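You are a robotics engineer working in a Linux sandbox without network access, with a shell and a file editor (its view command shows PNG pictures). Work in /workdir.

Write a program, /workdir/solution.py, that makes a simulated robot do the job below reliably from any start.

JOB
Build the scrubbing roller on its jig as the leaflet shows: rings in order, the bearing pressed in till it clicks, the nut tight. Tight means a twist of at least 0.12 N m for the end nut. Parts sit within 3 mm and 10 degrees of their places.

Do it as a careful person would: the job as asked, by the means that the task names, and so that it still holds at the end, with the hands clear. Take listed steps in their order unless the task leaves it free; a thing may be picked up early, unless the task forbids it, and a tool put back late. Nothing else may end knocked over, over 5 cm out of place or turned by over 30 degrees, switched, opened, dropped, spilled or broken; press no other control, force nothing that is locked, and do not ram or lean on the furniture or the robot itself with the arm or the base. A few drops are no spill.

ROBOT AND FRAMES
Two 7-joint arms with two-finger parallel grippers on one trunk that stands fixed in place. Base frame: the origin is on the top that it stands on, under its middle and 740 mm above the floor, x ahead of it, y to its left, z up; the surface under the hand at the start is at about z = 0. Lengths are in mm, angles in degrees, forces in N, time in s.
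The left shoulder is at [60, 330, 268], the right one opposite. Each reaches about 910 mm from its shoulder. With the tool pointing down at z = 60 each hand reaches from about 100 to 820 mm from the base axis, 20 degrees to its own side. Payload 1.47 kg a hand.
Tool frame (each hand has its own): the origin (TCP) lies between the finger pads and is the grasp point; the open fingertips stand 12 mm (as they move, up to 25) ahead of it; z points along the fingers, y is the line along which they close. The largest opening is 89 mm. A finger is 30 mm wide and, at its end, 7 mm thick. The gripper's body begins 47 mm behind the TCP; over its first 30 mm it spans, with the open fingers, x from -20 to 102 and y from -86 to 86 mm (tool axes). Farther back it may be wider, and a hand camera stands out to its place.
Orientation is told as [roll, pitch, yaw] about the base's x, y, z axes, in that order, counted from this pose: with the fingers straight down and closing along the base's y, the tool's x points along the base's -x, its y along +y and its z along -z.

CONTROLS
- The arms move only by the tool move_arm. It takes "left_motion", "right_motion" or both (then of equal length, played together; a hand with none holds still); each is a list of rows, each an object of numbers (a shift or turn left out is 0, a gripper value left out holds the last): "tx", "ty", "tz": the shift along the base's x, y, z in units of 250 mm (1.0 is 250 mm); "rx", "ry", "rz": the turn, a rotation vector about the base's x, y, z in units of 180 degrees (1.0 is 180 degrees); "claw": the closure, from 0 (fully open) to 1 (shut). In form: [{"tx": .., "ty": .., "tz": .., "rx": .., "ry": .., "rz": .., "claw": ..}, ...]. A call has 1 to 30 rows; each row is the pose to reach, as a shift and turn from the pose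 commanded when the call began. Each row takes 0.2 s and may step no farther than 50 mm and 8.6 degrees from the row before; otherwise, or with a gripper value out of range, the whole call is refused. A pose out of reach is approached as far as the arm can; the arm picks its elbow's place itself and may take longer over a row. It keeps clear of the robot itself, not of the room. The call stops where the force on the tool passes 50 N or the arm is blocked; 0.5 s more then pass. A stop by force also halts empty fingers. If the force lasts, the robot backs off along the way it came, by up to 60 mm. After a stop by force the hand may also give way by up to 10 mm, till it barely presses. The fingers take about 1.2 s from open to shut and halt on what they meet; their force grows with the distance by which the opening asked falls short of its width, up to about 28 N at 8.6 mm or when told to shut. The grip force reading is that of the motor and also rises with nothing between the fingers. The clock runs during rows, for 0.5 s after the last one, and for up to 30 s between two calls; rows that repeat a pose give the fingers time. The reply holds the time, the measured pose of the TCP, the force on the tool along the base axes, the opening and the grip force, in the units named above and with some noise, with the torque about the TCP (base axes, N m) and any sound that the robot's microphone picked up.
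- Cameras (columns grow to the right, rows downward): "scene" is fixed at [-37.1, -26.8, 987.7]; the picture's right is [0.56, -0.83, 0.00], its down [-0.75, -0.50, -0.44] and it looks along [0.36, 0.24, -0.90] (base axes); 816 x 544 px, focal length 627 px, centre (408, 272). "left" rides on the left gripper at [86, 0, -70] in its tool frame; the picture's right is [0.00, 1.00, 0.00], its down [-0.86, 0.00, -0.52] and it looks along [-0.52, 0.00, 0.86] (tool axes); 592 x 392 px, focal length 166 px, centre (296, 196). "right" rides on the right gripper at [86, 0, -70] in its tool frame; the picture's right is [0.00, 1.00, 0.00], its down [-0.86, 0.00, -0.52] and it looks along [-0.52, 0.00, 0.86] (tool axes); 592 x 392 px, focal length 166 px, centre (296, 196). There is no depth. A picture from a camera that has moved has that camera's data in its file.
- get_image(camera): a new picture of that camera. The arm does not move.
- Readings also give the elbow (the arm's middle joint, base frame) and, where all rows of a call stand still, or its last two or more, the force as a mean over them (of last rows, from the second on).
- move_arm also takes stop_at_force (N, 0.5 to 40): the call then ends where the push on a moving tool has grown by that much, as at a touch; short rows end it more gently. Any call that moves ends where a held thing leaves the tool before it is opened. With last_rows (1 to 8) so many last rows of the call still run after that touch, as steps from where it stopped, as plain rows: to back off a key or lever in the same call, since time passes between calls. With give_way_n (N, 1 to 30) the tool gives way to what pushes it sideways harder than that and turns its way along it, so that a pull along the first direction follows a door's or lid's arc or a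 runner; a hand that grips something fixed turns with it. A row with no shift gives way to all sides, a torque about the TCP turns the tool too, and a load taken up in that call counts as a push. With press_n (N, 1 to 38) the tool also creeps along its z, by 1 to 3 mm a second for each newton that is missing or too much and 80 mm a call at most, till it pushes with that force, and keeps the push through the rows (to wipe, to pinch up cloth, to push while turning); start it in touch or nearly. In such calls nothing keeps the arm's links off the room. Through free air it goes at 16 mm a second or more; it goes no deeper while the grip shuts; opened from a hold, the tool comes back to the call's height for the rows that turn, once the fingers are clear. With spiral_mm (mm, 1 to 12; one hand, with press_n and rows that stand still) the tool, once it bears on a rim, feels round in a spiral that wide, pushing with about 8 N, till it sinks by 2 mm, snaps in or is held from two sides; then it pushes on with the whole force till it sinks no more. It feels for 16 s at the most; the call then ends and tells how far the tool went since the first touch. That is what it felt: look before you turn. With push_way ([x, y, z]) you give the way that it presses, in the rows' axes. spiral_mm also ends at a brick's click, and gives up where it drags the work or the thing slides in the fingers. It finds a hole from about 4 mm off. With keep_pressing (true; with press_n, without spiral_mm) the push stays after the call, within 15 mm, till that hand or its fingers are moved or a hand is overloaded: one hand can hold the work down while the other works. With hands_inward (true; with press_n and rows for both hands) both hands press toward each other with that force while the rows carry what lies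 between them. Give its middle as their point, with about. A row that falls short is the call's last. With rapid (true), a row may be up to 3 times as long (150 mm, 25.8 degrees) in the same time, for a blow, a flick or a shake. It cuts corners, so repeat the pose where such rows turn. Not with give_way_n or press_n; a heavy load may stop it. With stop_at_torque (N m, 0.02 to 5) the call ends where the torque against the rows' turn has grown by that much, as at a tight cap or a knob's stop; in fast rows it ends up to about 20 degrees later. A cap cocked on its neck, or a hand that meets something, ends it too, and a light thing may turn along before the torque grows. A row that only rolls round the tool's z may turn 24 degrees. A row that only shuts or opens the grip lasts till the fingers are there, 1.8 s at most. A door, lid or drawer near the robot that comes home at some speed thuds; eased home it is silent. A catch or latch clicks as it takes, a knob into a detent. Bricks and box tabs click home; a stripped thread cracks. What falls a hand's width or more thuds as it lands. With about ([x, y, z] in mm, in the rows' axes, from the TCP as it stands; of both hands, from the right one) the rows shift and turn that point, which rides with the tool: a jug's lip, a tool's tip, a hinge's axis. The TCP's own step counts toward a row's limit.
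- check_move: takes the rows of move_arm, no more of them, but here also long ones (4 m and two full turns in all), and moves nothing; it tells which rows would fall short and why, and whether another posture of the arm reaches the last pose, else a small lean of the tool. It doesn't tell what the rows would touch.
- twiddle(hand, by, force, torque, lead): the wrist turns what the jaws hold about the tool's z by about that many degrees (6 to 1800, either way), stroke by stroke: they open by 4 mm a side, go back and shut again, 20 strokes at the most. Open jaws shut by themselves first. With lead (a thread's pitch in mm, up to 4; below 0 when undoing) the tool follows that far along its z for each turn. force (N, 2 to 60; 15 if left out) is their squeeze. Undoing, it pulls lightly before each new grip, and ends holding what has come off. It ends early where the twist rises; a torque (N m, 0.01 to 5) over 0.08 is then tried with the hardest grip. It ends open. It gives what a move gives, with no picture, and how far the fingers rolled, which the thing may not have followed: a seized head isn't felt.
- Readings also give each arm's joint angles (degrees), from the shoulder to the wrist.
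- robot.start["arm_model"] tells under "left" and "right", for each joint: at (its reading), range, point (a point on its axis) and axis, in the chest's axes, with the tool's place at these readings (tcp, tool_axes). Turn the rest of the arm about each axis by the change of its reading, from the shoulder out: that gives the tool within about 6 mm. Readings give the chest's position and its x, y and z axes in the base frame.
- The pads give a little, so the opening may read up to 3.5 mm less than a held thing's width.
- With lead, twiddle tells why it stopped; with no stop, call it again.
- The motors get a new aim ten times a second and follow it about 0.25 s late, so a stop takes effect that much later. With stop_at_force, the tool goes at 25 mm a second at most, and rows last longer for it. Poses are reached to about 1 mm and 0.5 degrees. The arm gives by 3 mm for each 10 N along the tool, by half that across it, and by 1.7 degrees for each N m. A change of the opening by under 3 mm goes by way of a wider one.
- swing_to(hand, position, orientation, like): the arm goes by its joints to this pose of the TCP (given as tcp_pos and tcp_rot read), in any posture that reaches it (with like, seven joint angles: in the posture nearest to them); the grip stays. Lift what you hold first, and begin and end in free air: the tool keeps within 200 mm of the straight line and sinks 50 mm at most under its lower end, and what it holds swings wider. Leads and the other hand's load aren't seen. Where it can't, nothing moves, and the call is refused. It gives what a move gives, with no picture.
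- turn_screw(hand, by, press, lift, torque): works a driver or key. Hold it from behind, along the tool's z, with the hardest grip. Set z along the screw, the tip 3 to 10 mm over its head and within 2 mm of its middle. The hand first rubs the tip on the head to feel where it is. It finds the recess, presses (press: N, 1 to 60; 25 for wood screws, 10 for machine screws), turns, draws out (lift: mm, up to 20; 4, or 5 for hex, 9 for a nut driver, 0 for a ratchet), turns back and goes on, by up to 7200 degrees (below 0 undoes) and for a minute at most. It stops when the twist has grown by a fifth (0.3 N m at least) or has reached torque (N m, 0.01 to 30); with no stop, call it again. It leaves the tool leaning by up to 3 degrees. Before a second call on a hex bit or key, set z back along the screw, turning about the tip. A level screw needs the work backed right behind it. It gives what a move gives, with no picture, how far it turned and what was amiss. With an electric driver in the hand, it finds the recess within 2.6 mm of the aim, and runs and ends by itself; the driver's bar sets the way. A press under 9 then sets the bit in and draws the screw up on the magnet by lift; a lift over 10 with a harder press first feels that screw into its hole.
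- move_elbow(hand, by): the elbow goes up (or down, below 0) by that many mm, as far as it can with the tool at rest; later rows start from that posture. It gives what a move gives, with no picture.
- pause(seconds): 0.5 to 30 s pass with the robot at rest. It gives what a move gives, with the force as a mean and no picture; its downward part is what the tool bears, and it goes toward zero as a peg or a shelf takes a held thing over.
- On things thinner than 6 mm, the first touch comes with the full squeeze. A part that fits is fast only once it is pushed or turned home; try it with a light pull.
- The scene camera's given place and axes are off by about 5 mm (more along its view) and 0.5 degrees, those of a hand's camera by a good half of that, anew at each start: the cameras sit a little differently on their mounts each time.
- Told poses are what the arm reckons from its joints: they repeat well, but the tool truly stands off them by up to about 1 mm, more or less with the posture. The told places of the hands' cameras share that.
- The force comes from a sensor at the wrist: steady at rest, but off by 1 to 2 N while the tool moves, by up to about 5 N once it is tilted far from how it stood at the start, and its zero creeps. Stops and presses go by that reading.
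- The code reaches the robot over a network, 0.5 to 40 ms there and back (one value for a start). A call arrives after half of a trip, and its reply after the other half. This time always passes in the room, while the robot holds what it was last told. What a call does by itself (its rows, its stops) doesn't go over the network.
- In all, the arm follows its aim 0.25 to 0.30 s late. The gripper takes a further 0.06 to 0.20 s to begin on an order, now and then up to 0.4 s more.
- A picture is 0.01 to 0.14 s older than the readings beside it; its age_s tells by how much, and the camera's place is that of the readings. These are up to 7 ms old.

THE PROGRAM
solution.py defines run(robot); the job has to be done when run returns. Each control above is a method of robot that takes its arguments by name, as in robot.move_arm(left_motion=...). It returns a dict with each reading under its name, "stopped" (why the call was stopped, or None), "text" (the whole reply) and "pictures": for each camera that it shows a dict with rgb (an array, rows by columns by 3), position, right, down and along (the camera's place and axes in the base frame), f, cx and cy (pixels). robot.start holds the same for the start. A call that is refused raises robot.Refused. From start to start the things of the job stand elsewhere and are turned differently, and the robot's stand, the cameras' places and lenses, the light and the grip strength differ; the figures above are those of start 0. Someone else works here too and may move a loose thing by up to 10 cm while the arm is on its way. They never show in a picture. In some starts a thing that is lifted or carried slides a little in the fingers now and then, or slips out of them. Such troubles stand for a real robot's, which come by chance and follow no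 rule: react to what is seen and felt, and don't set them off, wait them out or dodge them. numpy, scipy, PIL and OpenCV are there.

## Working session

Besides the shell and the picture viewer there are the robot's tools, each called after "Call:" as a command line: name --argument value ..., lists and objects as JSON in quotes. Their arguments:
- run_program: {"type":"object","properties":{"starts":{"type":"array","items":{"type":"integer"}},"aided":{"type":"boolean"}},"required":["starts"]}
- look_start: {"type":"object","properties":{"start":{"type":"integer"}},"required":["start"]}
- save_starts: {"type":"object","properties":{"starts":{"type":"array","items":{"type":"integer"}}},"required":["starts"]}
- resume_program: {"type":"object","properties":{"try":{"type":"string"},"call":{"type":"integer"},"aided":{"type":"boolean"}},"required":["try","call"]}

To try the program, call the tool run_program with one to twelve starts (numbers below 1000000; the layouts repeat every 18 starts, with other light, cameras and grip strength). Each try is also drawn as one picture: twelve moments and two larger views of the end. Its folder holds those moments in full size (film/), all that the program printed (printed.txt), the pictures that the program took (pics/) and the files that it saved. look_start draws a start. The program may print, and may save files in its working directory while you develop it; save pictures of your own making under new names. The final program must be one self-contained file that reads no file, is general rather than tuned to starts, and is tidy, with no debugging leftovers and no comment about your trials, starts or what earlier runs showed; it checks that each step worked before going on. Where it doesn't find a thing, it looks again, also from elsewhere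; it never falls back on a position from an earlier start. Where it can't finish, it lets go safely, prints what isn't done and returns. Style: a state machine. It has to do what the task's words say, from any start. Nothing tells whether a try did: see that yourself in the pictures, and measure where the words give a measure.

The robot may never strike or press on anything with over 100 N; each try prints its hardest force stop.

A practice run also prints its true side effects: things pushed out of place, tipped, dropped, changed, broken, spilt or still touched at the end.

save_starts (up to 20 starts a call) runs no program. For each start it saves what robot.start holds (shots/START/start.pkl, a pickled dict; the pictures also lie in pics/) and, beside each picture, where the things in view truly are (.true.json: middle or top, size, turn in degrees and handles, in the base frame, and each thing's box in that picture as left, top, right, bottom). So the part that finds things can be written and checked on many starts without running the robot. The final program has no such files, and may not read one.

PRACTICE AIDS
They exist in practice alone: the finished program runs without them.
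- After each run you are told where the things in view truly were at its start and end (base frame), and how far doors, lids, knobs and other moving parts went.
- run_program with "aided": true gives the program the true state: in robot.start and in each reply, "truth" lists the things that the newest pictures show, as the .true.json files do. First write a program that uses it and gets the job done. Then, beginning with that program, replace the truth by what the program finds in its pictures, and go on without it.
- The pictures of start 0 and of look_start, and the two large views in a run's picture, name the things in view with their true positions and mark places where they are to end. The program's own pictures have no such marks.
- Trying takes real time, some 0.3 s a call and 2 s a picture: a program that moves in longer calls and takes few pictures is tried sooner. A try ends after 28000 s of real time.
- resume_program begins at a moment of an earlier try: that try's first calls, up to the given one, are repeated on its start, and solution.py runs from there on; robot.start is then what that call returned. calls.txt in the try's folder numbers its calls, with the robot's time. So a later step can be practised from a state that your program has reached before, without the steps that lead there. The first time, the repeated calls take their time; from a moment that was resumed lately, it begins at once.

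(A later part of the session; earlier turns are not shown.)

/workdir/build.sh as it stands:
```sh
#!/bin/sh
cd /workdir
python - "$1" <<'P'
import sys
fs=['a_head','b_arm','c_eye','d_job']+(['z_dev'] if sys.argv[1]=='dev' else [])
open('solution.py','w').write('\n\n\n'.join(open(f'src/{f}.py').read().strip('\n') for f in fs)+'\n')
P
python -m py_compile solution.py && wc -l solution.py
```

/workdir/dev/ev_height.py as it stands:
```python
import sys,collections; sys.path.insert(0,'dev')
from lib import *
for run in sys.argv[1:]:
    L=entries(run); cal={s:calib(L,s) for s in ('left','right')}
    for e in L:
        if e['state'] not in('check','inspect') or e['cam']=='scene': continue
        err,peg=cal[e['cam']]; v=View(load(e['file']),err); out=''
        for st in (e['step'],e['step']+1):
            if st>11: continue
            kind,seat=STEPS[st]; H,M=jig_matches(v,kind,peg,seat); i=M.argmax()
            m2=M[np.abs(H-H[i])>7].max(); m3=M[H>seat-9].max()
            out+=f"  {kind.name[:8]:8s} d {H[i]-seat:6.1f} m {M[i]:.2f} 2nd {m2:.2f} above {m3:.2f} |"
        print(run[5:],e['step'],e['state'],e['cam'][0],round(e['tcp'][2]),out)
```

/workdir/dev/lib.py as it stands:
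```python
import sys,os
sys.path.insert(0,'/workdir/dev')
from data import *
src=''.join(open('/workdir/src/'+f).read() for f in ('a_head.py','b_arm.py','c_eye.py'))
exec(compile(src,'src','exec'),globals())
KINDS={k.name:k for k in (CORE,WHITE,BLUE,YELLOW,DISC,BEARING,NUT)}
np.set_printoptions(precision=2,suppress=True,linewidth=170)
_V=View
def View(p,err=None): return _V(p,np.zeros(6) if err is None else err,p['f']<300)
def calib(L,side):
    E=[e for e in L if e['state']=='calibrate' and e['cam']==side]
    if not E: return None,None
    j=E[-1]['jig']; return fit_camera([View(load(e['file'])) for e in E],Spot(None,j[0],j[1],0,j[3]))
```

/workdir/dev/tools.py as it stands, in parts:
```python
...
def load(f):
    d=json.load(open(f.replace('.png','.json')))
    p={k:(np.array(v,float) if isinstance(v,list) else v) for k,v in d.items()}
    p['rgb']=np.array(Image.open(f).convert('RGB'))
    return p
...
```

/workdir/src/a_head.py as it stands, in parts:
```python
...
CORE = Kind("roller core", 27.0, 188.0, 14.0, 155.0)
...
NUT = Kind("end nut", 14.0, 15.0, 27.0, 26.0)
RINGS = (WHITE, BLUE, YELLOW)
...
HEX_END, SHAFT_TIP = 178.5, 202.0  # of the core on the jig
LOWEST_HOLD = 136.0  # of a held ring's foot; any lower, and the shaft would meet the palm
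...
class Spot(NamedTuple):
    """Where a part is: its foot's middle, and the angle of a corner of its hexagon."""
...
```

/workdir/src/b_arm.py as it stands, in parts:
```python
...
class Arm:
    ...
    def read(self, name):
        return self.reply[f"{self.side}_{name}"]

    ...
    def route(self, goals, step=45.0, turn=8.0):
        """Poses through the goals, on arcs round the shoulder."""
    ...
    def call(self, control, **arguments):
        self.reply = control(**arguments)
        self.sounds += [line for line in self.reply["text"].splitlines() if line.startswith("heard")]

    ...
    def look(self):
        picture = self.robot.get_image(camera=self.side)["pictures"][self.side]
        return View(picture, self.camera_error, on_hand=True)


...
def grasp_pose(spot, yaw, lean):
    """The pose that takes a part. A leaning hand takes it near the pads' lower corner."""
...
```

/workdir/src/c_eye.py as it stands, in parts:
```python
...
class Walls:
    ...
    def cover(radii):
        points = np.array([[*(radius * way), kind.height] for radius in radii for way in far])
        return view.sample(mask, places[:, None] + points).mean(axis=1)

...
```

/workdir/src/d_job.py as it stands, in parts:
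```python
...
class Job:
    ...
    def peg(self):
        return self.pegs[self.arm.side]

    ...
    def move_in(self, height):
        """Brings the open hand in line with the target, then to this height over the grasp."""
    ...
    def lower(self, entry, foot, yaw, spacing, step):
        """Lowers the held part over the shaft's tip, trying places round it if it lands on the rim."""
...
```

View /workdir/v/m.png

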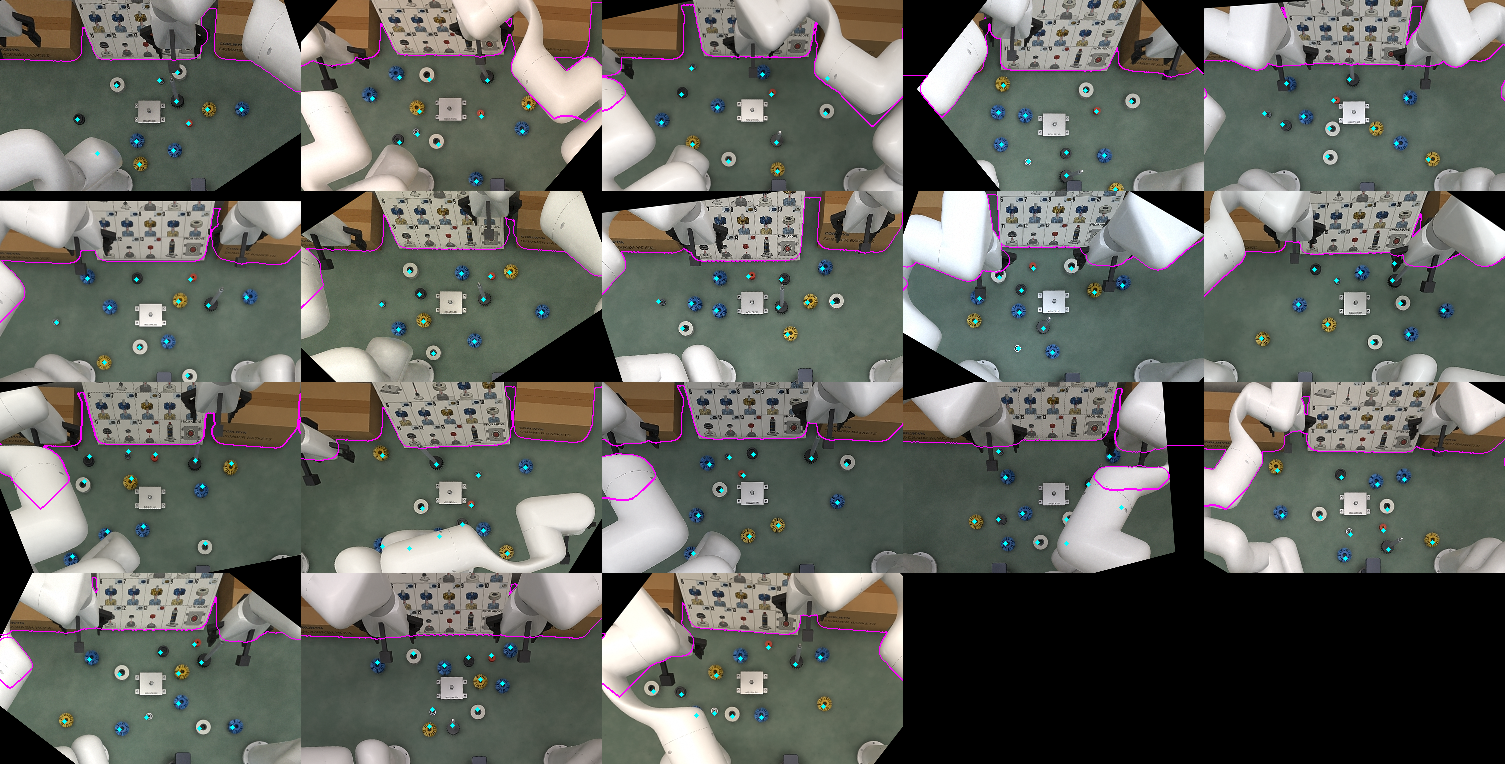

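Call:
run_program --starts '[7]' --aided true

```text
start 7: the program ran to its end; ended at 648 s after 269 calls; force stops 0; side effects: none; picture: runs/018_start7/film.png
truly, at the start (base frame, mm): roller core middle [334.0, 84.0, 94.0], turned 120.0 degrees; climbing ring middle [249.0, 466.0, 8.0], turned 149.0 degrees; blue brush ring middle [491.0, -92.0, 9.0], turned 99.0 degrees; yellow brush ring middle [227.0, 48.0, 9.0], turned -94.0 degrees; blue brush ring middle [452.0, 330.0, 9.0], turned 67.0 degrees; blue brush ring middle [321.0, 331.0, 9.0], turned 81.0 degrees; yellow brush ring middle [355.0, -32.0, 9.0], turned -99.0 degrees; blue brush ring middle [349.0, 430.0, 9.0], turned -160.0 degrees; climbing ring middle [355.0, -135.0, 8.0], turned -79.0 degrees; end disc middle [448.0, 71.0, 8.0], turned -119.0 degrees; roller bearing middle [358.0, 563.0, 4.0], turned -108.0 degrees; end nut middle [459.0, 201.0, 8.0], turned -74.0 degrees; roller leaflet middle [620.0, 220.0, 133.0], turned -90.0 degrees; carton of skimmer baskets middle [655.0, -200.0, 70.0], turned -94.0 degrees
truly, at the end (base frame, mm): roller core middle [350.0, 200.0, 108.0], turned 147.0 degrees; climbing ring middle [350.0, 200.0, 42.0], turned 87.0 degrees; blue brush ring middle [350.0, 200.0, 149.0], turned -91.0 degrees; yellow brush ring middle [350.0, 200.0, 77.0], turned -32.0 degrees; blue brush ring middle [350.0, 200.0, 95.0], turned -149.0 degrees; blue brush ring middle [350.0, 200.0, 59.0], turned -32.0 degrees; yellow brush ring middle [350.0, 200.0, 131.0], turned -94.0 degrees; blue brush ring middle [350.0, 200.0, 113.0], turned 147.0 degrees; climbing ring middle [350.0, 200.0, 166.0], turned -33.0 degrees; end disc middle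 [350.0, 200.0, 182.0], turned 27.0 degrees; roller bearing middle [350.0, 200.0, 189.0], turned 161.0 degrees; end nut middle [350.0, 200.0, 202.0], turned 32.0 degrees; valve rotor middle [290.0, 890.0, 50.0], turned -60.0 degrees
w 8, 9, 10, 11, 12 (row 8: joint 7 at its end (1 is at the shoulder); short by 3.0 mm and 14.0 degrees; another posture of the arm reaches the last pose)
    check: right hand would fall short: row 10, 11, 12, 13, 14, 15, 16, 17, 18 (row 10: joint 7 at its end (1 is at the shoulder); short by 10.0 mm and 42.0 degrees; another posture of the arm reaches the last pose)
    479 l [172.5, 639.8, 329.5] [-0.2, -0.2, -109.9] F [-0.1, 0.4, -0.3] gap 48.7  
    483 l [457.2, 197.4, 257.9] [0.1, 0.1, -48.5] F [-0.1, 0.5, -0.1] gap 48.7  
    pic#69 left 
[11] close_in   
    491 l [457.6, 198.1, 66.3] [0.1, 0.1, -48.5] F [0.0, -0.1, -0.1] gap 48.7 {'stop_at_force': 5} 
    pic#70 left 
    492 l [459.6, 201.8, 65.9] [0.1, 0.1, -48.5] F [0.2, 0.0, -0.7] gap 48.7 {'stop_at_force': 4.0} 
    494 l [459.5, 202.0, 26.2] [0.0, 0.2, -48.5] F [0.0, 0.3, 0.0] gap 48.7 {'stop_at_force': 5} 
    pic#71 left 
[11] take  [460.1, 201.2, 0.0, 0.0] 
    496 l [459.4, 201.9, 26.2] [0.1, 0.1, -48.5] F [0.1, 0.2, 0.0] gap 27.3  
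[11] carry   
    498 l [459.7, 202.2, 258.4] [-0.1, 0.0, -48.5] F [0.0, 0.0, -0.5] gap 27.3  
    499 l [350.3, 200.5, 257.9] [-0.1, -0.1, -84.2] F [0.5, 0.4, 0.0] gap 27.3  
[11] line_up   
    pic#72 left [([-0.4, -0.3, 18.9], 0, -25)]
[11] start_nut  [-1.0, -0.3, 0.0, 84.2, 350.2, 200.4] 
    501 l [350.4, 200.9, 232.8] [-0.2, -0.1, -84.1] F [0.0, 0.4, -0.2] gap 27.3 {'stop_at_force': 4.0} 
    503 l [350.5, 200.6, 227.6] [-0.1, -0.1, -84.1] F [-0.3, 0.3, 0.0] gap 27.3 {'stop_at_force': 4.0} ['stopped in row 7 (left hand): the force on the tool changed by as much as was asked; the commanded pose now li']
    509 l [350.4, 201.3, 226.9] [-0.3, 0.0, 46.1] F [0.0, -0.8, 0.9] gap 27.3 {'press_n': 3, 'stop_at_torque': 0.1} 
[11] tighten   
    571 l [351.1, 201.2, 225.0] [0.0, -0.5, 45.3] F [0.3, 0.2, -0.7] gap 41.6 {'by': 900, 'force': 15, 'lead': 1.25, 'torque': 0.2} ['fingers rolled: 900.0', 'strokes: 7']
    641 l [349.3, 198.8, 222.3] [0.0, -0.6, 56.1] F [0.2, 0.2, -0.7] gap 40.3 {'by': 900, 'force': 15, 'lead': 1.25, 'torque': 0.2} ['fingers rolled: 861.0', 'strokes: 8', 'stopped: the twist at the wrist rose to the torque asked for']
[11] check   (real 731s)
    pic#73 left 
The end nut is in place.
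    642 l [349.4, 198.9, 258.8] [-0.2, -0.6, 56.1] F [0.4, -0.1, -0.1] gap 40.3  
[11] finish   (real 732s)
    648 l [172.5, 640.2, 330.0] [0.3, 0.0, -109.8] F [-0.1, -0.1, -0.5] gap 40.3  
The roller is built: rings in order, bearing clicked in, nut tight.
```

```bash
cd /workdir; cat > dev/brief.sh <<'E'
#!/bin/sh
# brief.sh run : the notable lines of a dev log
grep -n -E "^Setback|^Giv|Error|Trace|search|set_aside|grope|inspect|recover|left the tool|fit_|start_nut|press_n|check: |pic#.*\[\(|check  |snap|crack|twist" $1/printed.txt | cut -c1-${2:-170} | sed 's/the force on the tool changed.*//'
E
chmod +x dev/brief.sh; dev/brief.sh runs/018_start7; python dev/ev_height.py runs/018_start7
```

```text
65:    pic#16 right [([-1.0, -0.3, 61.5], 0, 0)]
66:[0] fit_core  [1.0, 0.4, 0.0, 126.2, 350.4, 200.5] 
71:[0] check   (real 116s)
93:    pic#21 left [([0.2, -0.5, 15.4], 0, -7)]
94:[1] fit_ring  [0.0, -0.4, 0.0, -126.2, 350.2, 200.2] 
98:[1] check   (real 150s)
119:    pic#26 left [([-0.1, 0.7, 14.9], 0, 7)]
120:[2] fit_ring  [-0.8, -0.1, 0.0, -112.4, 350.2, 200.2] 
124:[2] check   (real 183s)
146:    pic#31 left [([0.9, -0.5, 14.7], 0, 25)]
147:[3] fit_ring  [0.2, -0.6, 0.0, 204.3, 350.2, 200.2] 
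151:[3] check   (real 217s)
172:    pic#36 left [([-0.2, 0.3, 14.6], 0, -22)]
173:[4] fit_ring  [-0.8, -0.3, 0.0, -143.4, 350.2, 200.2] 
177:[4] check   (real 254s)
198:    pic#41 left [([0.1, 0.1, 14.2], 0, 0)]
199:[5] fit_ring  [-0.6, -0.3, 0.0, -122.8, 350.2, 200.2] 
203:[5] check   (real 295s)
224:    pic#46 left [([0.1, 0.2, 14.2], 0, 11)]
225:[6] fit_ring  [-0.4, -0.2, 0.0, -106.9, 350.2, 200.2] 
229:[6] check   (real 330s)
250:    pic#51 left [([-0.2, 0.3, 14.1], 0, -6)]
251:[7] fit_ring  [-1.0, -0.3, 0.0, -128.2, 350.2, 200.2] 
255:[7] check   (real 368s)
277:    pic#56 left [([0.4, 0.5, 14.9], 0, -21)]
278:[8] fit_ring  [-0.6, -0.1, 0.0, -140.0, 350.2, 200.2] 
282:[8] check   (real 403s)
303:    pic#61 left [([-0.4, -0.1, 16.5], 0, 5)]
304:[9] fit_disc  [-0.9, -0.6, 0.0, -146.2, 350.2, 200.2] 
308:[9] check   (real 439s)
329:    pic#66 left [([-0.1, -0.1, 22.6], 0, -26)]
330:[10] fit_bearing  [-0.8, 0.1, 0.0, -127.8, 349.8, 200.6] 
338:    463 l [350.3, 199.9, 218.6] [0.1, 0.0, 127.9] F [0.2, 1.1, 4.9] gap 14.7 {'press_n': 10} 
339:    464 l [350.6, 200.0, 217.7] [0.0, 0.2, 127.9] F [-1.4, 0.9, 9.3] gap 14.7 {'press_n': 14} ['heard: snap']
343:[10] check   (real 485s)
354:    check: left hand would fall short: row 8, 9, 10, 11, 12 (row 8: joint 7 at its end (1 is at the shoulder); short by 0.0 mm and 84.0 degrees; another posture of th
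356:    check: right hand would fall short: row 13, 14, 15, 16, 17, 18 (row 13: joint 7 at its end (1 is at the shoulder); short by 19.0 mm and 73.0 degrees; another post
357:    check: left hand would fall short: row 8, 9, 10, 11, 12 (row 8: joint 7 at its end (1 is at the shoulder); short by 3.0 mm and 14.0 degrees; another posture of th
358:    check: right hand would fall short: row 10, 11, 12, 13, 14, 15, 16, 17, 18 (row 10: joint 7 at its end (1 is at the shoulder); short by 10.0 mm and 42.0 degrees; 
374:    pic#72 left [([-0.4, -0.3, 18.9], 0, -25)]
375:[11] start_nut  [-1.0, -0.3, 0.0, 84.2, 350.2, 200.4] 
378:    509 l [350.4, 201.3, 226.9] [-0.3, 0.0, 46.1] F [0.0, -0.8, 0.9] gap 27.3 {'press_n': 3, 'stop_at_torque': 0.1} 
381:    641 l [349.3, 198.8, 222.3] [0.0, -0.6, 56.1] F [0.2, 0.2, -0.7] gap 40.3 {'by': 900, 'force': 15, 'lead': 1.25, 'torque': 0.2} ['fingers rolled: 861.0', 'strokes
382:[11] check   (real 731s)
018_start7 0 check r 258   roller c d    1.0 m 0.35 2nd 0.29 above 0.35 |  climbing d   15.5 m 0.24 2nd 0.21 above 0.24 |
018_start7 1 check l 159   climbing d    0.0 m 0.46 2nd 0.31 above 0.46 |  blue bru d  -17.0 m 0.25 2nd 0.20 above 0.20 |
018_start7 2 check l 159   blue bru d   -3.0 m 0.50 2nd 0.31 above 0.50 |  yellow b d  -19.5 m 0.19 2nd 0.14 above 0.14 |
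018_start7 3 check l 159   yellow b d   -3.5 m 0.49 2nd 0.32 above 0.49 |  blue bru d  -18.5 m 0.19 2nd 0.16 above 0.16 |
018_start7 4 check l 159   blue bru d   -4.0 m 0.45 2nd 0.27 above 0.45 |  blue bru d  -22.0 m 0.45 2nd 0.21 above 0.15 |
018_start7 5 check l 159   blue bru d   -2.0 m 0.50 2nd 0.26 above 0.50 |  yellow b d   43.0 m 0.21 2nd 0.18 above 0.21 |
018_start7 6 check l 159   yellow b d   -1.0 m 0.45 2nd 0.27 above 0.45 |  blue bru d  -18.5 m 0.21 2nd 0.13 above 0.13 |
018_start7 7 check l 164   blue bru d   -1.5 m 0.46 2nd 0.20 above 0.46 |  climbing d  -20.0 m 0.17 2nd 0.15 above 0.14 |
018_start7 8 check l 182   climbing d    0.5 m 0.34 2nd 0.17 above 0.34 |  end disc d  -16.0 m 0.22 2nd 0.14 above 0.14 |
018_start7 9 check l 199   end disc d    0.5 m 0.47 2nd 0.21 above 0.47 |  roller b d    2.0 m 0.30 2nd 0.28 above 0.30 |
018_start7 10 check l 248   roller b d   -0.5 m 0.57 2nd 0.38 above 0.57 |  end nut  d  -16.0 m 0.48 2nd 0.30 above 0.30 |
018_start7 11 check l 222   end nut  d    1.5 m 0.55 2nd 0.23 above 0.55 |
```

View /workdir/runs/018_start7/film.png

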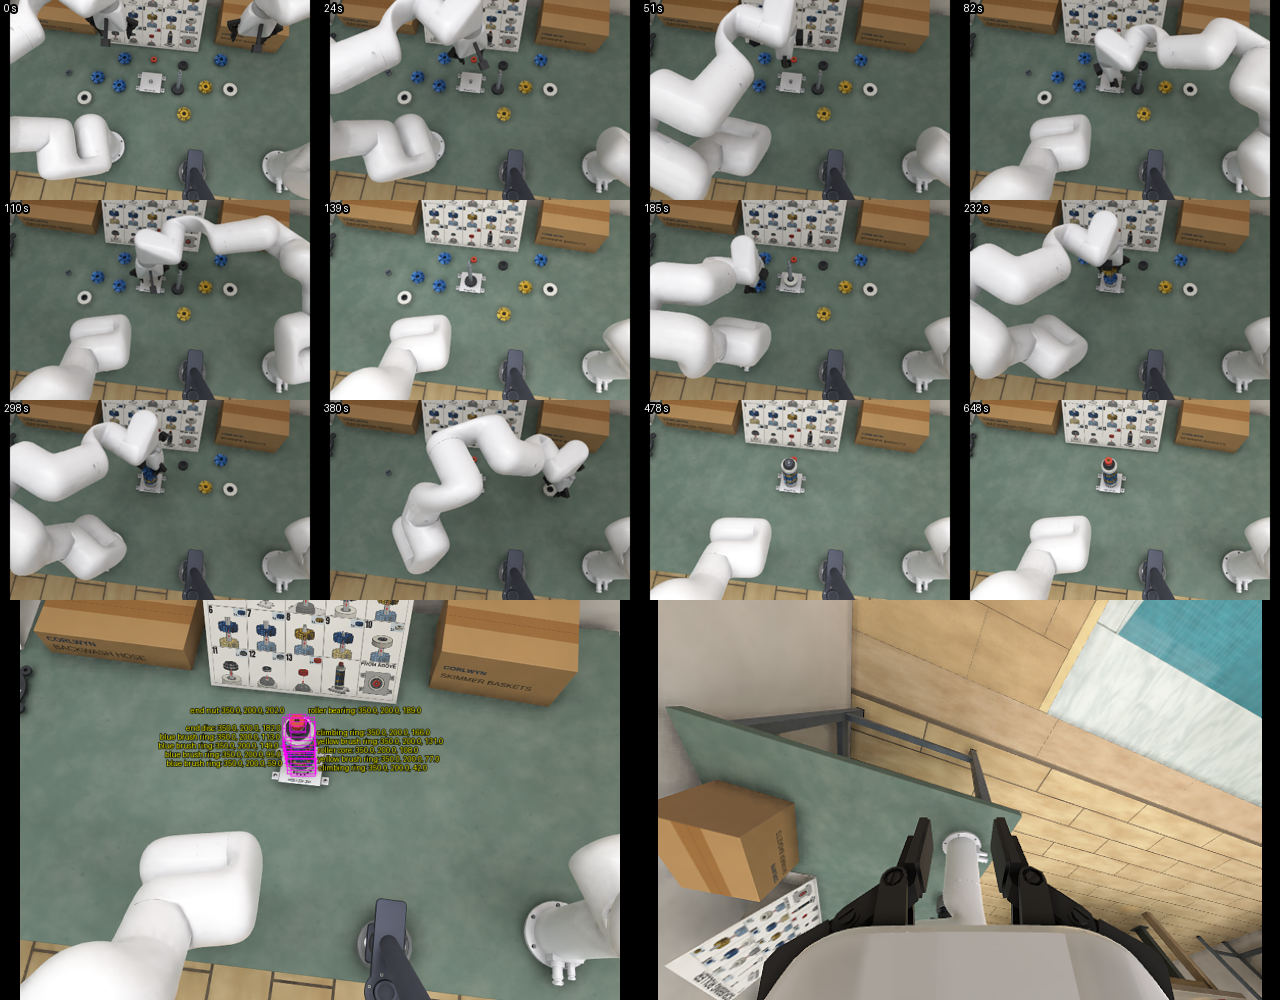

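```bash
cd /workdir; sed -n '1,50p;72,100p;343,362p' runs/018_start7/printed.txt | cut -c1-200; python - <<'E'
import pickle
st=pickle.load(open('shots/7/start.pkl','rb'))
print(st['arm_model']['left']['range'], st['arm_model']['right']['range'])
E
```

```text
[0] survey   
    1 l [424.3, 324.5, 257.8] [0.0, -0.1, 0.0] F [-0.1, 0.0, -0.1] gap 88.8  
    7 l [221.4, 623.1, 321.6] [0.2, 0.0, -141.1] F [-0.3, 0.1, 0.1] gap 88.8  
    8 l [172.4, 639.5, 330.0] [-0.1, -0.1, -109.9] F [0.0, 0.0, 0.2] gap 88.8  
    14 r [242.6, -619.8, 321.7] [0.0, -0.2, 141.3] F [-0.1, 0.3, 0.2] gap 88.8  
    16 r [172.4, -640.2, 329.9] [-0.2, 0.1, 109.9] F [-0.2, 0.0, -0.3] gap 88.8  
    pic#0 scene 
[0] find roller core  
[0] choose   
[0] calibrate   
    18 l [172.7, 639.7, 330.0] [-0.2, -0.2, -110.0] F [0.0, 0.1, 0.2] gap 60.1  
    24 l [348.2, 189.6, 257.6] [0.1, -0.2, 33.8] F [0.1, 0.1, 0.0] gap 60.1  
    pic#1 left 
    33 l [347.9, 188.9, 74.8] [0.0, -0.1, 34.0] F [-0.2, 0.1, 0.1] gap 60.1 {'stop_at_force': 6} 
    pic#2 left 
    34 l [348.2, 189.4, 258.5] [-0.3, 0.1, 33.9] F [-0.3, -0.1, -0.2] gap 60.1  
    38 l [346.1, 203.8, 257.6] [0.1, 0.1, 156.1] F [-0.1, 0.2, 0.0] gap 60.1  
    pic#3 left 
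    46 l [346.1, 203.7, 75.0] [0.1, 0.0, 156.0] F [-0.1, 0.1, -0.1] gap 60.1 {'stop_at_force': 6} 
    pic#4 left 
    48 l [346.0, 203.7, 257.9] [0.1, 0.3, 156.0] F [0.1, 0.1, -0.2] gap 60.1  
    52 l [346.5, 203.3, 258.4] [0.1, 0.0, -83.6] F [-0.3, 0.3, -0.4] gap 60.1  
    pic#5 left 
    60 l [345.8, 203.2, 74.8] [0.0, 0.0, -83.8] F [-0.1, 0.1, 0.1] gap 60.1 {'stop_at_force': 6} 
    pic#6 left 
    61 l [346.6, 203.2, 258.8] [0.3, -0.1, -83.8] F [0.0, 0.0, 0.2] gap 60.1  
[0] find roller core  
[0] choose   
    65 l [173.8, 639.4, 330.4] [0.0, 0.0, -109.9] F [0.0, -0.1, 0.0] gap 60.1  
[0] calibrate   
    67 r [172.6, -640.3, 329.9] [-0.1, 0.0, 110.1] F [0.1, -0.2, 0.0] gap 60.1  
    73 r [464.1, 72.7, 267.1] [-0.1, 0.1, 119.7] F [0.9, -0.2, 0.2] gap 60.1  
    74 r [350.9, 200.0, 258.1] [0.1, 0.0, 121.2] F [0.4, -0.3, 0.0] gap 60.1  
    pic#7 right 
    82 r [350.0, 199.4, 74.6] [0.2, -0.1, 121.3] F [0.4, -0.3, -0.2] gap 60.1 {'stop_at_force': 6} 
    pic#8 right 
    84 r [350.2, 200.2, 258.7] [0.1, -0.1, 121.3] F [0.2, -0.1, 0.1] gap 60.1  
    88 r [350.3, 200.0, 257.6] [0.0, 0.2, -118.8] F [0.2, 0.2, -0.1] gap 60.1  
    pic#9 right 
    96 r [350.4, 199.8, 74.6] [0.1, 0.2, -118.8] F [0.3, 0.0, 0.2] gap 60.1 {'stop_at_force': 6} 
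    pic#10 right 
    98 r [350.1, 200.1, 258.3] [0.1, 0.3, -118.8] F [0.2, 0.0, 0.4] gap 60.1  
    102 r [350.3, 200.4, 258.2] [0.1, 0.0, 16.6] F [0.1, 0.4, 0.3] gap 60.1  
    pic#11 right 
    110 r [349.8, 199.9, 75.2] [0.1, 0.0, 16.5] F [0.4, -0.2, -0.2] gap 60.1 {'stop_at_force': 6} 
    pic#12 right 
    112 r [349.7, 199.4, 257.9] [0.1, 0.0, 16.5] F [0.4, -0.5, -0.3] gap 60.1  
[0] find roller core  
[0] choose   
[0] approach  [335.0, 85.2, 0.0, 0.0] 
    pic#17 right 
The roller core is in place.
[1] find climbing ring  
[1] choose   
[1] approach  [247.5, 467.7, 0.0, 0.0] 
    139 r [275.9, -623.3, 321.2] [-0.2, -0.3, 130.0] F [0.1, -0.1, -0.3] gap 44.3  
    141 r [173.6, -639.9, 329.5] [-0.1, 0.1, 109.6] F [0.2, 0.1, -0.3] gap 44.3  
    143 l [172.7, 639.4, 330.3] [0.0, 0.0, -109.8] F [-0.2, 0.2, -0.1] gap 80.0  
    145 l [247.0, 467.5, 258.0] [-0.2, 0.1, -143.7] F [-0.1, 0.2, -0.3] gap 80.0  
    pic#18 left 
[1] close_in   
    154 l [246.9, 464.9, 63.0] [0.0, 0.0, -143.6] F [-0.2, 0.2, 0.1] gap 80.0 {'stop_at_force': 5} 
    pic#19 left 
    156 l [248.9, 466.3, 23.4] [0.0, 0.0, -143.6] F [0.0, 0.1, 0.1] gap 80.0 {'stop_at_force': 5} 
    pic#20 left 
[1] take  [249.1, 466.3, 0.0, 28.0] 
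    158 l [249.0, 466.4, 23.5] [0.0, 0.0, -143.6] F [-0.1, 0.4, 0.4] gap 58.0  
[1] carry   
    160 l [248.9, 465.9, 258.5] [-0.1, 0.0, -143.6] F [0.0, 0.4, -0.1] gap 58.0  
    162 l [349.7, 199.6, 258.4] [0.2, -0.1, 158.2] F [-0.1, 0.4, -0.1] gap 58.0  
[1] line_up   
    pic#21 left [([0.2, -0.5, 15.4], 0, -7)]
[1] fit_ring  [0.0, -0.4, 0.0, -126.2, 350.2, 200.2] 
    164 l [350.4, 200.0, 231.1] [-0.1, -0.3, 156.3] F [-0.3, 0.4, 0.1] gap 58.0 {'stop_at_force': 4.0} 
    169 l [350.1, 199.6, 159.1] [0.1, 0.3, 155.8] F [-0.1, 0.6, -0.6] gap 58.0 {'stop_at_force': 4.0} 
    171 l [350.1, 199.6, 159.1] [0.1, 0.3, 155.8] F [-0.2, 0.4, -0.3] gap 79.6  ['heard: thud']
[1] check   (real 150s)
    pic#22 left 
The climbing ring is in place.
[10] check   (real 485s)
    pic#67 left 
The roller bearing is in place.
    468 l [350.8, 200.0, 258.1] [0.0, 0.2, 127.8] F [-0.2, 0.0, -0.3] gap 48.1  
[11] find end nut  
[11] choose   
[11] approach  [457.5, 213.0, 0.0, 0.0] 
    469 l [350.8, 199.9, 258.0] [0.0, 0.2, 127.9] F [-0.2, 0.0, -0.3] gap 48.7  
    474 l [457.8, 212.9, 258.4] [-0.2, 0.1, -46.3] F [0.1, 0.0, -0.1] gap 48.7  
    pic#68 left 
[11] approach  [457.5, 198.0, 0.0, 0.0] 
    check: left hand would fall short: row 8, 9, 10, 11, 12 (row 8: joint 7 at its end (1 is at the shoulder); short by 0.0 mm and 84.0 degrees; another posture of the arm reaches the last pose)
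    478 l [172.5, 639.8, 329.5] [-0.1, -0.2, -109.9] F [0.1, 0.3, -0.4] gap 48.7  
    check: right hand would fall short: row 13, 14, 15, 16, 17, 18 (row 13: joint 7 at its end (1 is at the shoulder); short by 19.0 mm and 73.0 degrees; another posture of the arm reaches the last po
    check: left hand would fall short: row 8, 9, 10, 11, 12 (row 8: joint 7 at its end (1 is at the shoulder); short by 3.0 mm and 14.0 degrees; another posture of the arm reaches the last pose)
    check: right hand would fall short: row 10, 11, 12, 13, 14, 15, 16, 17, 18 (row 10: joint 7 at its end (1 is at the shoulder); short by 10.0 mm and 42.0 degrees; another posture of the arm reaches
    479 l [172.5, 639.8, 329.5] [-0.2, -0.2, -109.9] F [-0.1, 0.4, -0.3] gap 48.7  
    483 l [457.2, 197.4, 257.9] [0.1, 0.1, -48.5] F [-0.1, 0.5, -0.1] gap 48.7  
    pic#69 left 
[11] close_in   
[[-175.0, 175.0], [-116.0, 118.0], [-175.0, 175.0], [-3.0, 181.0], [-175.0, 175.0], [-95.0, 178.0], [-175.0, 175.0]] [[-175.0, 175.0], [-116.0, 118.0], [-175.0, 175.0], [-3.0, 181.0], [-175.0, 175.0], [-95.0, 178.0], [-175.0, 175.0]]
```

```bash
cd /workdir; cat > dev/ed.py <<'E'
class F:
    def __init__(s,n): s.n='/workdir/src/'+n+'.py'; s.s=open(s.n).read()
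    def __enter__(s): return s
    def __exit__(s,t,*a):
        if t is None: open(s.n,'w').write(s.s)
    def rep(s,a,b):
        assert s.s.count(a)==1,(s.s.count(a),a)
        s.s=s.s.replace(a,b)
    def cut(s,a,b,new):
        i=s.s.index(a); j=s.s.index(b,i); s.s=s.s[:i]+new+s.s[j:]
E
python - <<'E'
import sys; sys.path.insert(0,'dev')
from ed import F
with F('b_arm') as f:
    f.cut('    def rows(self, path):','    def call(','''    def rows(self, path, wound=False):
        """The path as rows. Wound rows count a turn on past 180 degrees, as check_move wants it."""
        rows, last = [], np.zeros(3)
        for pose in path:
            shift = (pose.xyz - self.aim) / 250
            turn = Rotation.from_matrix(pose.axes @ self.aim_axes.T).as_rotvec() / math.pi
            if wound and math.dist(turn, last) > 1:
                turn *= 1 - 2 / np.linalg.norm(turn)
            rows.append(dict(zip(("tx", "ty", "tz", "rx", "ry", "rz"), map(float, (*shift, *turn)))))
            last = turn
        return rows

    def can(self, *goals):
        routes = (self.route(goals, step, 0.25 * step) for step in (100, 160, 250, 400))
        path = next((path for path in routes if len(path) <= 30), goals)
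        reply = self.robot.check_move(**{f"{self.side}_motion": self.rows(path, wound=True)})
        return "fall short" not in reply["text"]

''')
with F('c_eye') as f:
    f.rep('cover(np.arange(21.0, 28.0)) - cover(np.arange(29.0, 36.0))','cover(np.arange(19.0, 26.0)) - cover(np.arange(27.0, 34.0))')
with F('d_job') as f:
    f.rep('''        self.bad_grasps, self.bad_spots = [], []
''','''        self.bad_grasps, self.bad_spots = [], []
        for arm in self.arms:
            arm.sounds.clear()
''')
    f.rep('''        arm.sounds.clear()
        self.lower(SHAFT_TIP, self.seat''','''        self.lower(SHAFT_TIP, self.seat''')
    f.cut('''        if kind is CORE and foot < self.seat + 8:''','    def finish','''        if kind is not NUT and (foot < self.seat + leeway(kind) or (kind in RINGS and foot < LOWEST_HOLD)):
            return self.check
        self.target = Spot(kind, *peg.xy, foot)
        self.grasp = grasp_pose(self.target, yaw, 0.0)
        self.move_in(0)
        return self.tighten if kind is NUT else self.take

''')
    f.rep('(6 if kind in (CORE, *RINGS) else 3)','leeway(kind)')
    f.rep('''class Job:''','''def leeway(kind):
    """How far from its seat a picture may show a part that sits on it."""
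    return 6.0 if kind in (CORE, *RINGS) else 3.0


class Job:''')
with F('z_dev') as f:
    f.rep('''            spy.state=name;''','''            if name=='find' and job.step and job.states==0+1 and EXTRA:
                spy.state='inspect'; job.step-=1; job.arm.look(); job.step+=1
            spy.state=name;''')
    f.rep('LIMIT=1300','LIMIT=1300; EXTRA=True')
E
./build.sh dev
```

```text
1256 solution.py
```

Call:
run_program --starts '[21,29,18]' --aided true

```text
start 21: the program ran to its end; ended at 752 s after 343 calls; force stops 0; side effects: none; picture: runs/019_start21/film.png
truly, at the start (base frame, mm): roller core middle [97.0, 1.0, 94.0], turned 177.0 degrees; climbing ring middle [437.0, -75.0, 8.0], turned -170.0 degrees; blue brush ring middle [337.0, 163.0, 9.0], turned -6.0 degrees; yellow brush ring middle [460.0, 253.0, 9.0], turned 28.0 degrees; blue brush ring middle [349.0, 271.0, 9.0], turned -127.0 degrees; blue brush ring middle [180.0, -150.0, 9.0], turned -65.0 degrees; yellow brush ring middle [44.0, -196.0, 9.0], turned -138.0 degrees; blue brush ring middle [222.0, 259.0, 9.0], turned 134.0 degrees; climbing ring middle [395.0, -259.0, 8.0], turned -107.0 degrees; end disc middle [189.0, 2.0, 8.0], turned -139.0 degrees; roller bearing middle [153.0, 152.0, 4.0], turned 49.0 degrees; end nut middle [356.0, -119.0, 8.0], turned 127.0 degrees; roller leaflet middle [614.0, 50.0, 133.0], turned -90.0 degrees; carton of skimmer baskets middle [605.0, -350.0, 70.0], turned -94.0 degrees; carton of backwash hose middle [605.0, 500.0, 40.0], turned -92.0 degrees
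truly, at the end (base frame, mm): roller core middle [300.0, 50.0, 108.0], turned -155.0 degrees; climbing ring middle [300.0, 50.0, 42.0], turned -157.0 degrees; blue brush ring middle [300.0, 50.0, 59.0], turned -34.0 degrees; yellow brush ring middle [300.0, 50.0, 77.0], turned -155.0 degrees; blue brush ring middle [300.0, 50.0, 113.0], turned -155.0 degrees; blue brush ring middle [300.0, 50.0, 149.0], turned -95.0 degrees; yellow brush ring middle [300.0, 50.0, 131.0], turned -95.0 degrees; blue brush ring middle [300.0, 50.0, 95.0], turned 85.0 degrees; climbing ring middle [300.0, 50.0, 166.0], turned -96.0 degrees; end disc middle [300.0, 50.0, 182.0], turned 146.0 degrees; roller bearing middle [300.0, 50.0, 189.0], turned 20.0 degrees; end nut middle [300.0, 50.0, 202.0], turned 49.0 degrees; valve rotor middle [240.0, 740.0, 50.0], turned -60.0 degrees; thrust collar middle [185.0, 838.0, 4.0], turned -90.0 degrees; valve lid middle [409.0, 755.0, 28.0], turned -90.0 degrees; spider gasket middle [225.0, 945.0, 9.0], turned -70.0 degrees
r bearing is in place.
    578 r [299.8, 51.3, 257.8] [-0.3, -0.3, -130.9] F [0.0, 0.3, 0.3] gap 48.0  
    pic#92 right 
[11] find end nut  
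[11] choose   
[11] approach  [352.5, -121.9, 0.0, 0.0] 
    580 r [299.8, 51.1, 257.9] [-0.1, 0.1, -130.9] F [0.1, 0.3, 0.1] gap 48.8  
    581 r [352.2, -122.6, 257.9] [-0.1, 0.2, -144.6] F [0.0, 0.2, 0.3] gap 48.8  
    pic#93 right 
[11] close_in   
    590 r [352.9, -120.0, 65.9] [0.0, 0.1, -144.5] F [-0.2, -0.1, 0.4] gap 48.8 {'stop_at_force': 5} 
    pic#94 right 
    590 r [355.8, -118.8, 65.6] [0.0, 0.1, -144.5] F [-0.1, 0.2, 0.0] gap 48.8 {'stop_at_force': 4.0} 
    593 r [355.6, -118.3, 26.1] [0.0, 0.0, -144.5] F [0.0, 0.1, 0.1] gap 48.8 {'stop_at_force': 5} 
    pic#95 right 
[11] take  [355.3, -119.0, 0.0, 0.0] 
    594 r [355.8, -118.3, 26.0] [0.0, 0.1, -144.5] F [-0.1, 0.0, 0.4] gap 27.6  
[11] carry   
    596 r [355.8, -118.8, 258.1] [0.1, 0.0, -144.5] F [0.0, 0.2, -0.2] gap 27.6  
    600 r [299.7, 50.8, 257.7] [-0.2, 0.0, -2.0] F [-0.1, 0.1, -0.3] gap 27.6  
[11] line_up   
    pic#96 right [([0.7, 0.2, 18.7], 1, -28)]
[11] start_nut  [-1.2, 1.0, 0.0, 2.0, 300.0, 50.6] 
    602 r [298.8, 49.9, 233.1] [-0.2, 0.0, -2.1] F [0.0, 0.1, 0.1] gap 27.6 {'stop_at_force': 4.0} 
    604 r [298.9, 49.7, 227.6] [-0.1, -0.1, -2.1] F [0.7, 0.1, 0.5] gap 27.6 {'stop_at_force': 4.0} ['stopped in row 7 (right hand): the force on the tool changed by as much as was asked; the commanded pose now l']
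    613 r [299.2, 49.4, 226.6] [-0.1, -0.2, 127.8] F [0.9, 0.2, 2.5] gap 27.6 {'press_n': 3, 'stop_at_torque': 0.1} 
[11] tighten   
    673 r [300.0, 48.5, 225.8] [0.0, -0.2, 127.5] F [-0.1, 0.3, 0.1] gap 41.6 {'by': 900, 'force': 15, 'lead': 1.25, 'torque': 0.2} ['fingers rolled: 900.0', 'strokes: 6']
    734 r [300.2, 49.8, 223.5] [-0.5, -0.6, 127.8] F [-0.3, 0.0, 0.0] gap 41.6 {'by': 900, 'force': 15, 'lead': 1.25, 'torque': 0.2} ['fingers rolled: 900.0', 'strokes: 6']
    746 r [300.4, 49.9, 223.4] [-0.4, -0.7, 118.7] F [-0.1, 0.2, -0.1] gap 40.0 {'by': 900, 'force': 15, 'lead': 1.25, 'torque': 0.2} ['fingers rolled: 2.0', 'strokes: 2', 'stopped: the twist at the wrist rose to the torque asked for']
[11] check   (real 672s)
    pic#97 right 
The end nut is in place.
    747 r [299.9, 49.3, 257.7] [-0.3, -0.6, 118.7] F [0.0, 0.2, -0.2] gap 40.0  
[11] finish   (real 674s)
    752 r [172.3, -639.9, 329.6] [-0.2, -0.1, 110.4] F [0.0, 0.3, 0.0] gap 40.0  
The roller is built: rings in order, bearing clicked in, nut tight.

start 29: the program ran to its end; ended at 865 s after 464 calls; force stops 0; side effects: none; picture: runs/019_start29/film.png
truly, at the start (base frame, mm): roller core middle [469.0, -243.0, 94.0], turned 95.0 degrees; climbing ring middle [133.0, -135.0, 8.0], turned -102.0 degrees; blue brush ring middle [457.0, -599.0, 9.0], turned -16.0 degrees; yellow brush ring middle [506.0, -24.0, 9.0], turned 16.0 degrees; blue brush ring middle [142.0, -26.0, 9.0], turned 58.0 degrees; blue brush ring middle [207.0, -431.0, 9.0], turned -62.0 degrees; yellow brush ring middle [116.0, -524.0, 9.0], turned -81.0 degrees; blue brush ring middle [183.0, -254.0, 9.0], turned 55.0 degrees; climbing ring middle [294.0, -185.0, 8.0], turned 127.0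 degrees; end disc middle [229.0, -346.0, 8.0], turned 116.0 degrees; roller bearing middle [425.0, -408.0, 4.0], turned -72.0 degrees; end nut middle [305.0, -382.0, 8.0], turned 146.0 degrees; carton of backwash hose middle [655.0, 150.0, 40.0], turned -92.0 degrees; roller leaflet middle [634.0, -321.0, 133.0], turned -88.0 degrees
truly, at the end (base frame, mm): roller core middle [350.0, -300.0, 108.0], turned 87.0 degrees; climbing ring middle [350.0, -301.0, 166.0], turned -153.0 degrees; blue brush ring middle [350.0, -300.0, 113.0], turned 28.0 degrees; yellow brush ring middle [350.0, -300.0, 77.0], turned -158.0 degrees; blue brush ring middle [350.0, -301.0, 149.0], turned 27.0 degrees; blue brush ring middle [350.0, -300.0, 95.0], turned -33.0 degrees; yellow brush ring middle [350.0, -301.0, 131.0], turned -34.0 degrees; blue brush ring middle [350.0, -300.0, 59.0], turned 27.0 degrees; climbing ring middle [350.0, -300.0, 42.0], turned 29.0 degrees; end disc middle [350.0, -300.0, 182.0], turned 144.0 degrees; roller bearing middle [350.0, -300.0, 189.0], turned -45.0 degrees; end nut middle [350.0, -300.0, 202.0], turned 170.0 degrees; spider gasket middle [275.0, 595.0, 9.0], turned -70.0 degrees; thrust collar middle [235.0, 488.0, 4.0], turned -90.0 degrees; filter valve body middle [371.0, 770.0, 41.0], turned -90.0 degrees; valve rotor middle [290.0, 390.0, 50.0], turned -60.0 degrees
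ap 48.3  
[10] check   (real 535s)
    pic#137 right 
The roller bearing is in place.
    691 r [349.9, -300.2, 257.6] [-0.1, 0.1, -177.1] F [-0.3, -0.1, 0.4] gap 48.3  
    pic#138 right 
[11] find end nut  
[11] choose   
[11] approach  [297.5, -383.2, 0.0, 0.0] 
    692 r [349.9, -300.1, 257.4] [-0.2, 0.0, -177.0] F [-0.2, 0.6, 0.1] gap 48.3  
    695 r [297.8, -383.1, 257.4] [0.2, 0.0, 62.4] F [-0.2, 0.3, 0.2] gap 48.3  
    pic#139 right 
[11] close_in   
    696 r [302.3, -383.3, 258.3] [0.2, 0.1, 62.6] F [-0.1, 0.3, -0.1] gap 48.3 {'stop_at_force': 4.0} 
    705 r [302.7, -382.9, 66.0] [0.2, 0.1, 62.6] F [-0.2, 0.5, -0.2] gap 48.3 {'stop_at_force': 5} 
    pic#140 right 
    707 r [305.2, -382.1, 26.6] [0.2, 0.1, 62.6] F [0.1, 0.2, 0.2] gap 48.3 {'stop_at_force': 5} 
    pic#141 right 
[11] take  [304.9, -381.6, 0.0, 0.0] 
    708 r [305.3, -382.2, 26.4] [0.0, -0.2, 62.6] F [-0.2, 0.6, 0.1] gap 27.6  
[11] carry   
    710 r [304.9, -382.8, 257.5] [0.0, -0.2, 62.6] F [-0.1, 0.2, 0.0] gap 27.6  
    716 r [346.3, -309.5, 257.8] [-0.1, -0.2, -77.8] F [-0.4, 0.3, -0.3] gap 27.6  
    718 r [349.1, -300.5, 258.0] [-0.1, -0.3, -54.2] F [0.3, 0.2, 0.0] gap 27.6  
[11] line_up   
    pic#142 right [([-0.2, -0.3, 19.0], 1, 23)]
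[11] start_nut  [-0.5, -1.1, 0.0, 54.2, 349.2, -299.1] 
    719 r [349.7, -298.3, 232.8] [-0.2, -0.2, -54.3] F [-0.1, 0.5, -0.3] gap 27.6 {'stop_at_force': 4.0} 
    721 r [350.0, -298.3, 227.8] [-0.2, -0.2, -54.3] F [-0.6, -0.3, 0.1] gap 27.3 {'stop_at_force': 4.0} ['stopped in row 7 (right hand): the force on the tool changed by as much as was asked; the commanded pose now l']
    728 r [350.1, -297.9, 227.2] [-0.2, 0.0, 75.6] F [0.1, -0.8, 2.7] gap 27.3 {'press_n': 3, 'stop_at_torque': 0.1} 
[11] tighten   
    791 r [350.7, -298.6, 225.2] [-0.3, -0.9, 75.3] F [-0.8, 0.1, -0.1] gap 41.6 {'by': 900, 'force': 15, 'lead': 1.25, 'torque': 0.2} ['fingers rolled: 900.0', 'strokes: 7']
    862 r [350.8, -300.1, 223.2] [-0.8, 0.1, 77.4] F [-0.6, 0.3, 0.3] gap 41.6 {'by': 900, 'force': 15, 'lead': 1.25, 'torque': 0.2} ['fingers rolled: 867.0', 'strokes: 8', 'stopped: the twist at the wrist rose to the torque asked for']
[11] check   (real 778s)
    pic#143 right 
The end nut is in place.
    863 r [350.7, -300.1, 258.9] [-0.2, 0.2, 77.4] F [-0.9, 0.3, 0.0] gap 41.6  
[11] finish   (real 779s)
    866 r [171.9, -640.0, 329.9] [0.0, 0.0, 110.0] F [-0.6, 0.8, 0.6] gap 41.6  
The roller is built: rings in order, bearing clicked in, nut tight.

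start 18: the program ran to its end; ended at 763 s after 341 calls; force stops 0; side effects: none; picture: runs/019_start18/film.png
truly, at the start (base frame, mm): roller core middle [395.0, 89.0, 94.0], turned 165.0 degrees; climbing ring middle [457.0, 328.0, 8.0], turned -172.0 degrees; blue brush ring middle [197.0, 97.0, 9.0], turned -151.0 degrees; yellow brush ring middle [142.0, 234.0, 9.0], turned 89.0 degrees; blue brush ring middle [235.0, 248.0, 9.0], turned -63.0 degrees; blue brush ring middle [363.0, -171.0, 9.0], turned -142.0 degrees; yellow brush ring middle [361.0, -38.0, 9.0], turned 122.0 degrees; blue brush ring middle [186.0, 404.0, 9.0], turned 37.0 degrees; climbing ring middle [510.0, 81.0, 8.0], turned -73.0 degrees; end disc middle [322.0, 484.0, 8.0], turned 115.0 degrees; roller bearing middle [477.0, 154.0, 4.0], turned -13.0 degrees; end nut middle [305.0, 41.0, 8.0], turned 30.0 degrees; roller leaflet middle [663.0, 206.0, 133.0], turned -89.0 degrees; carton of skimmer baskets middle [655.0, -200.0, 70.0], turned -94.0 degrees; carton of backwash hose middle [655.0, 650.0, 40.0], turned -92.0 degrees
truly, at the end (base frame, mm): roller core middle [350.0, 200.0, 108.0], turned -153.0 degrees; climbing ring middle [350.0, 200.0, 42.0], turned -155.0 degrees; blue brush ring middle [350.0, 200.0, 95.0], turned -92.0 degrees; yellow brush ring middle [350.0, 200.0, 77.0], turned 29.0 degrees; blue brush ring middle [350.0, 200.0, 59.0], turned -35.0 degrees; blue brush ring middle [350.0, 200.0, 149.0], turned -93.0 degrees; yellow brush ring middle [350.0, 200.0, 131.0], turned 148.0 degrees; blue brush ring middle [350.0, 200.0, 113.0], turned -32.0 degrees; climbing ring middle [350.0, 200.0, 166.0], turned -36.0 degrees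; end disc middle [350.0, 200.0, 182.0], turned 84.0 degrees; roller bearing middle [350.0, 200.0, 189.0], turned 75.0 degrees; end nut middle [350.0, 200.0, 202.0], turned -41.0 degrees; valve rotor middle [290.0, 890.0, 50.0], turned -60.0 degrees
41.5] F [-0.1, 0.1, -0.1] gap 48.0  
[10] check   (real 444s)
    pic#89 left 
The roller bearing is in place.
    588 l [349.2, 200.2, 258.1] [0.2, -0.1, 141.5] F [0.1, -0.1, -0.3] gap 48.0  
    pic#90 left 
[11] find end nut  
[11] choose   
[11] approach  [297.5, 34.7, 0.0, 0.0] 
    590 l [350.2, 201.1, 258.8] [0.2, -0.1, 141.5] F [-0.3, -0.2, -0.1] gap 48.8  
    592 l [297.3, 34.8, 258.4] [0.0, 0.0, 128.6] F [0.0, -0.1, -0.1] gap 48.8  
    pic#91 left 
[11] close_in   
    593 l [302.8, 39.7, 258.1] [0.0, 0.0, 128.7] F [-0.4, 0.1, 0.2] gap 48.8 {'stop_at_force': 4.0} 
    601 l [302.7, 39.7, 66.5] [0.0, 0.0, 128.7] F [-0.1, -0.1, 0.0] gap 48.8 {'stop_at_force': 5} 
    pic#92 left 
    602 l [305.3, 41.5, 66.2] [0.0, 0.0, 128.7] F [0.0, 0.1, 0.0] gap 48.8 {'stop_at_force': 4.0} 
    604 l [305.1, 42.0, 25.9] [0.0, 0.0, 128.7] F [-0.2, 0.2, 0.1] gap 48.8 {'stop_at_force': 5} 
    pic#93 left 
[11] take  [305.1, 42.3, 0.0, 0.0] 
    605 l [305.2, 41.8, 25.9] [0.0, 0.0, 128.7] F [0.0, 0.2, 0.1] gap 27.2  
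[11] carry   
    607 l [305.2, 42.9, 257.4] [0.1, 0.0, 128.7] F [-0.6, 0.0, -0.3] gap 27.2  
    612 l [350.8, 200.6, 258.2] [-0.1, 0.2, -83.8] F [-0.2, -0.3, 0.1] gap 27.2  
[11] line_up   
    pic#94 left [([0.3, 0.3, 18.2], 0, 21)]
[11] start_nut  [0.6, 0.1, 0.0, 83.8, 349.1, 199.4] 
    613 l [348.8, 199.0, 233.0] [0.0, -0.2, -84.0] F [-0.3, -0.1, -0.1] gap 27.2 {'stop_at_force': 4.0} 
    615 l [349.9, 198.8, 227.3] [-0.1, -0.2, -83.9] F [-0.1, 0.0, 0.4] gap 27.2 {'stop_at_force': 4.0} ['stopped in row 7 (left hand): the force on the tool changed by as much as was asked; the commanded pose now li']
    622 l [349.3, 199.1, 226.4] [0.0, -0.2, 46.2] F [0.3, 0.5, 2.9] gap 27.2 {'press_n': 3, 'stop_at_torque': 0.1} 
[11] tighten   
    686 l [350.4, 200.1, 223.5] [0.3, -0.4, 45.4] F [0.0, 0.2, 0.1] gap 41.2 {'by': 900, 'force': 15, 'lead': 1.25, 'torque': 0.2} ['fingers rolled: 900.0', 'strokes: 7']
    756 l [349.9, 200.0, 220.1] [0.2, -0.2, 52.4] F [0.1, 0.3, -0.2] gap 41.2 {'by': 900, 'force': 15, 'lead': 1.25, 'torque': 0.2} ['fingers rolled: 860.0', 'strokes: 8', 'stopped: the twist at the wrist rose to the torque asked for']
[11] check   (real 679s)
    pic#95 left 
The end nut is in place.
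    757 l [349.5, 200.0, 257.9] [0.1, -0.2, 52.3] F [-0.4, 0.6, -0.1] gap 41.2  
[11] finish   (real 681s)
    763 l [172.2, 639.9, 329.7] [0.2, 0.0, -109.7] F [0.0, -0.1, 0.0] gap 41.2  
The roller is built: rings in order, bearing clicked in, nut tight.
```

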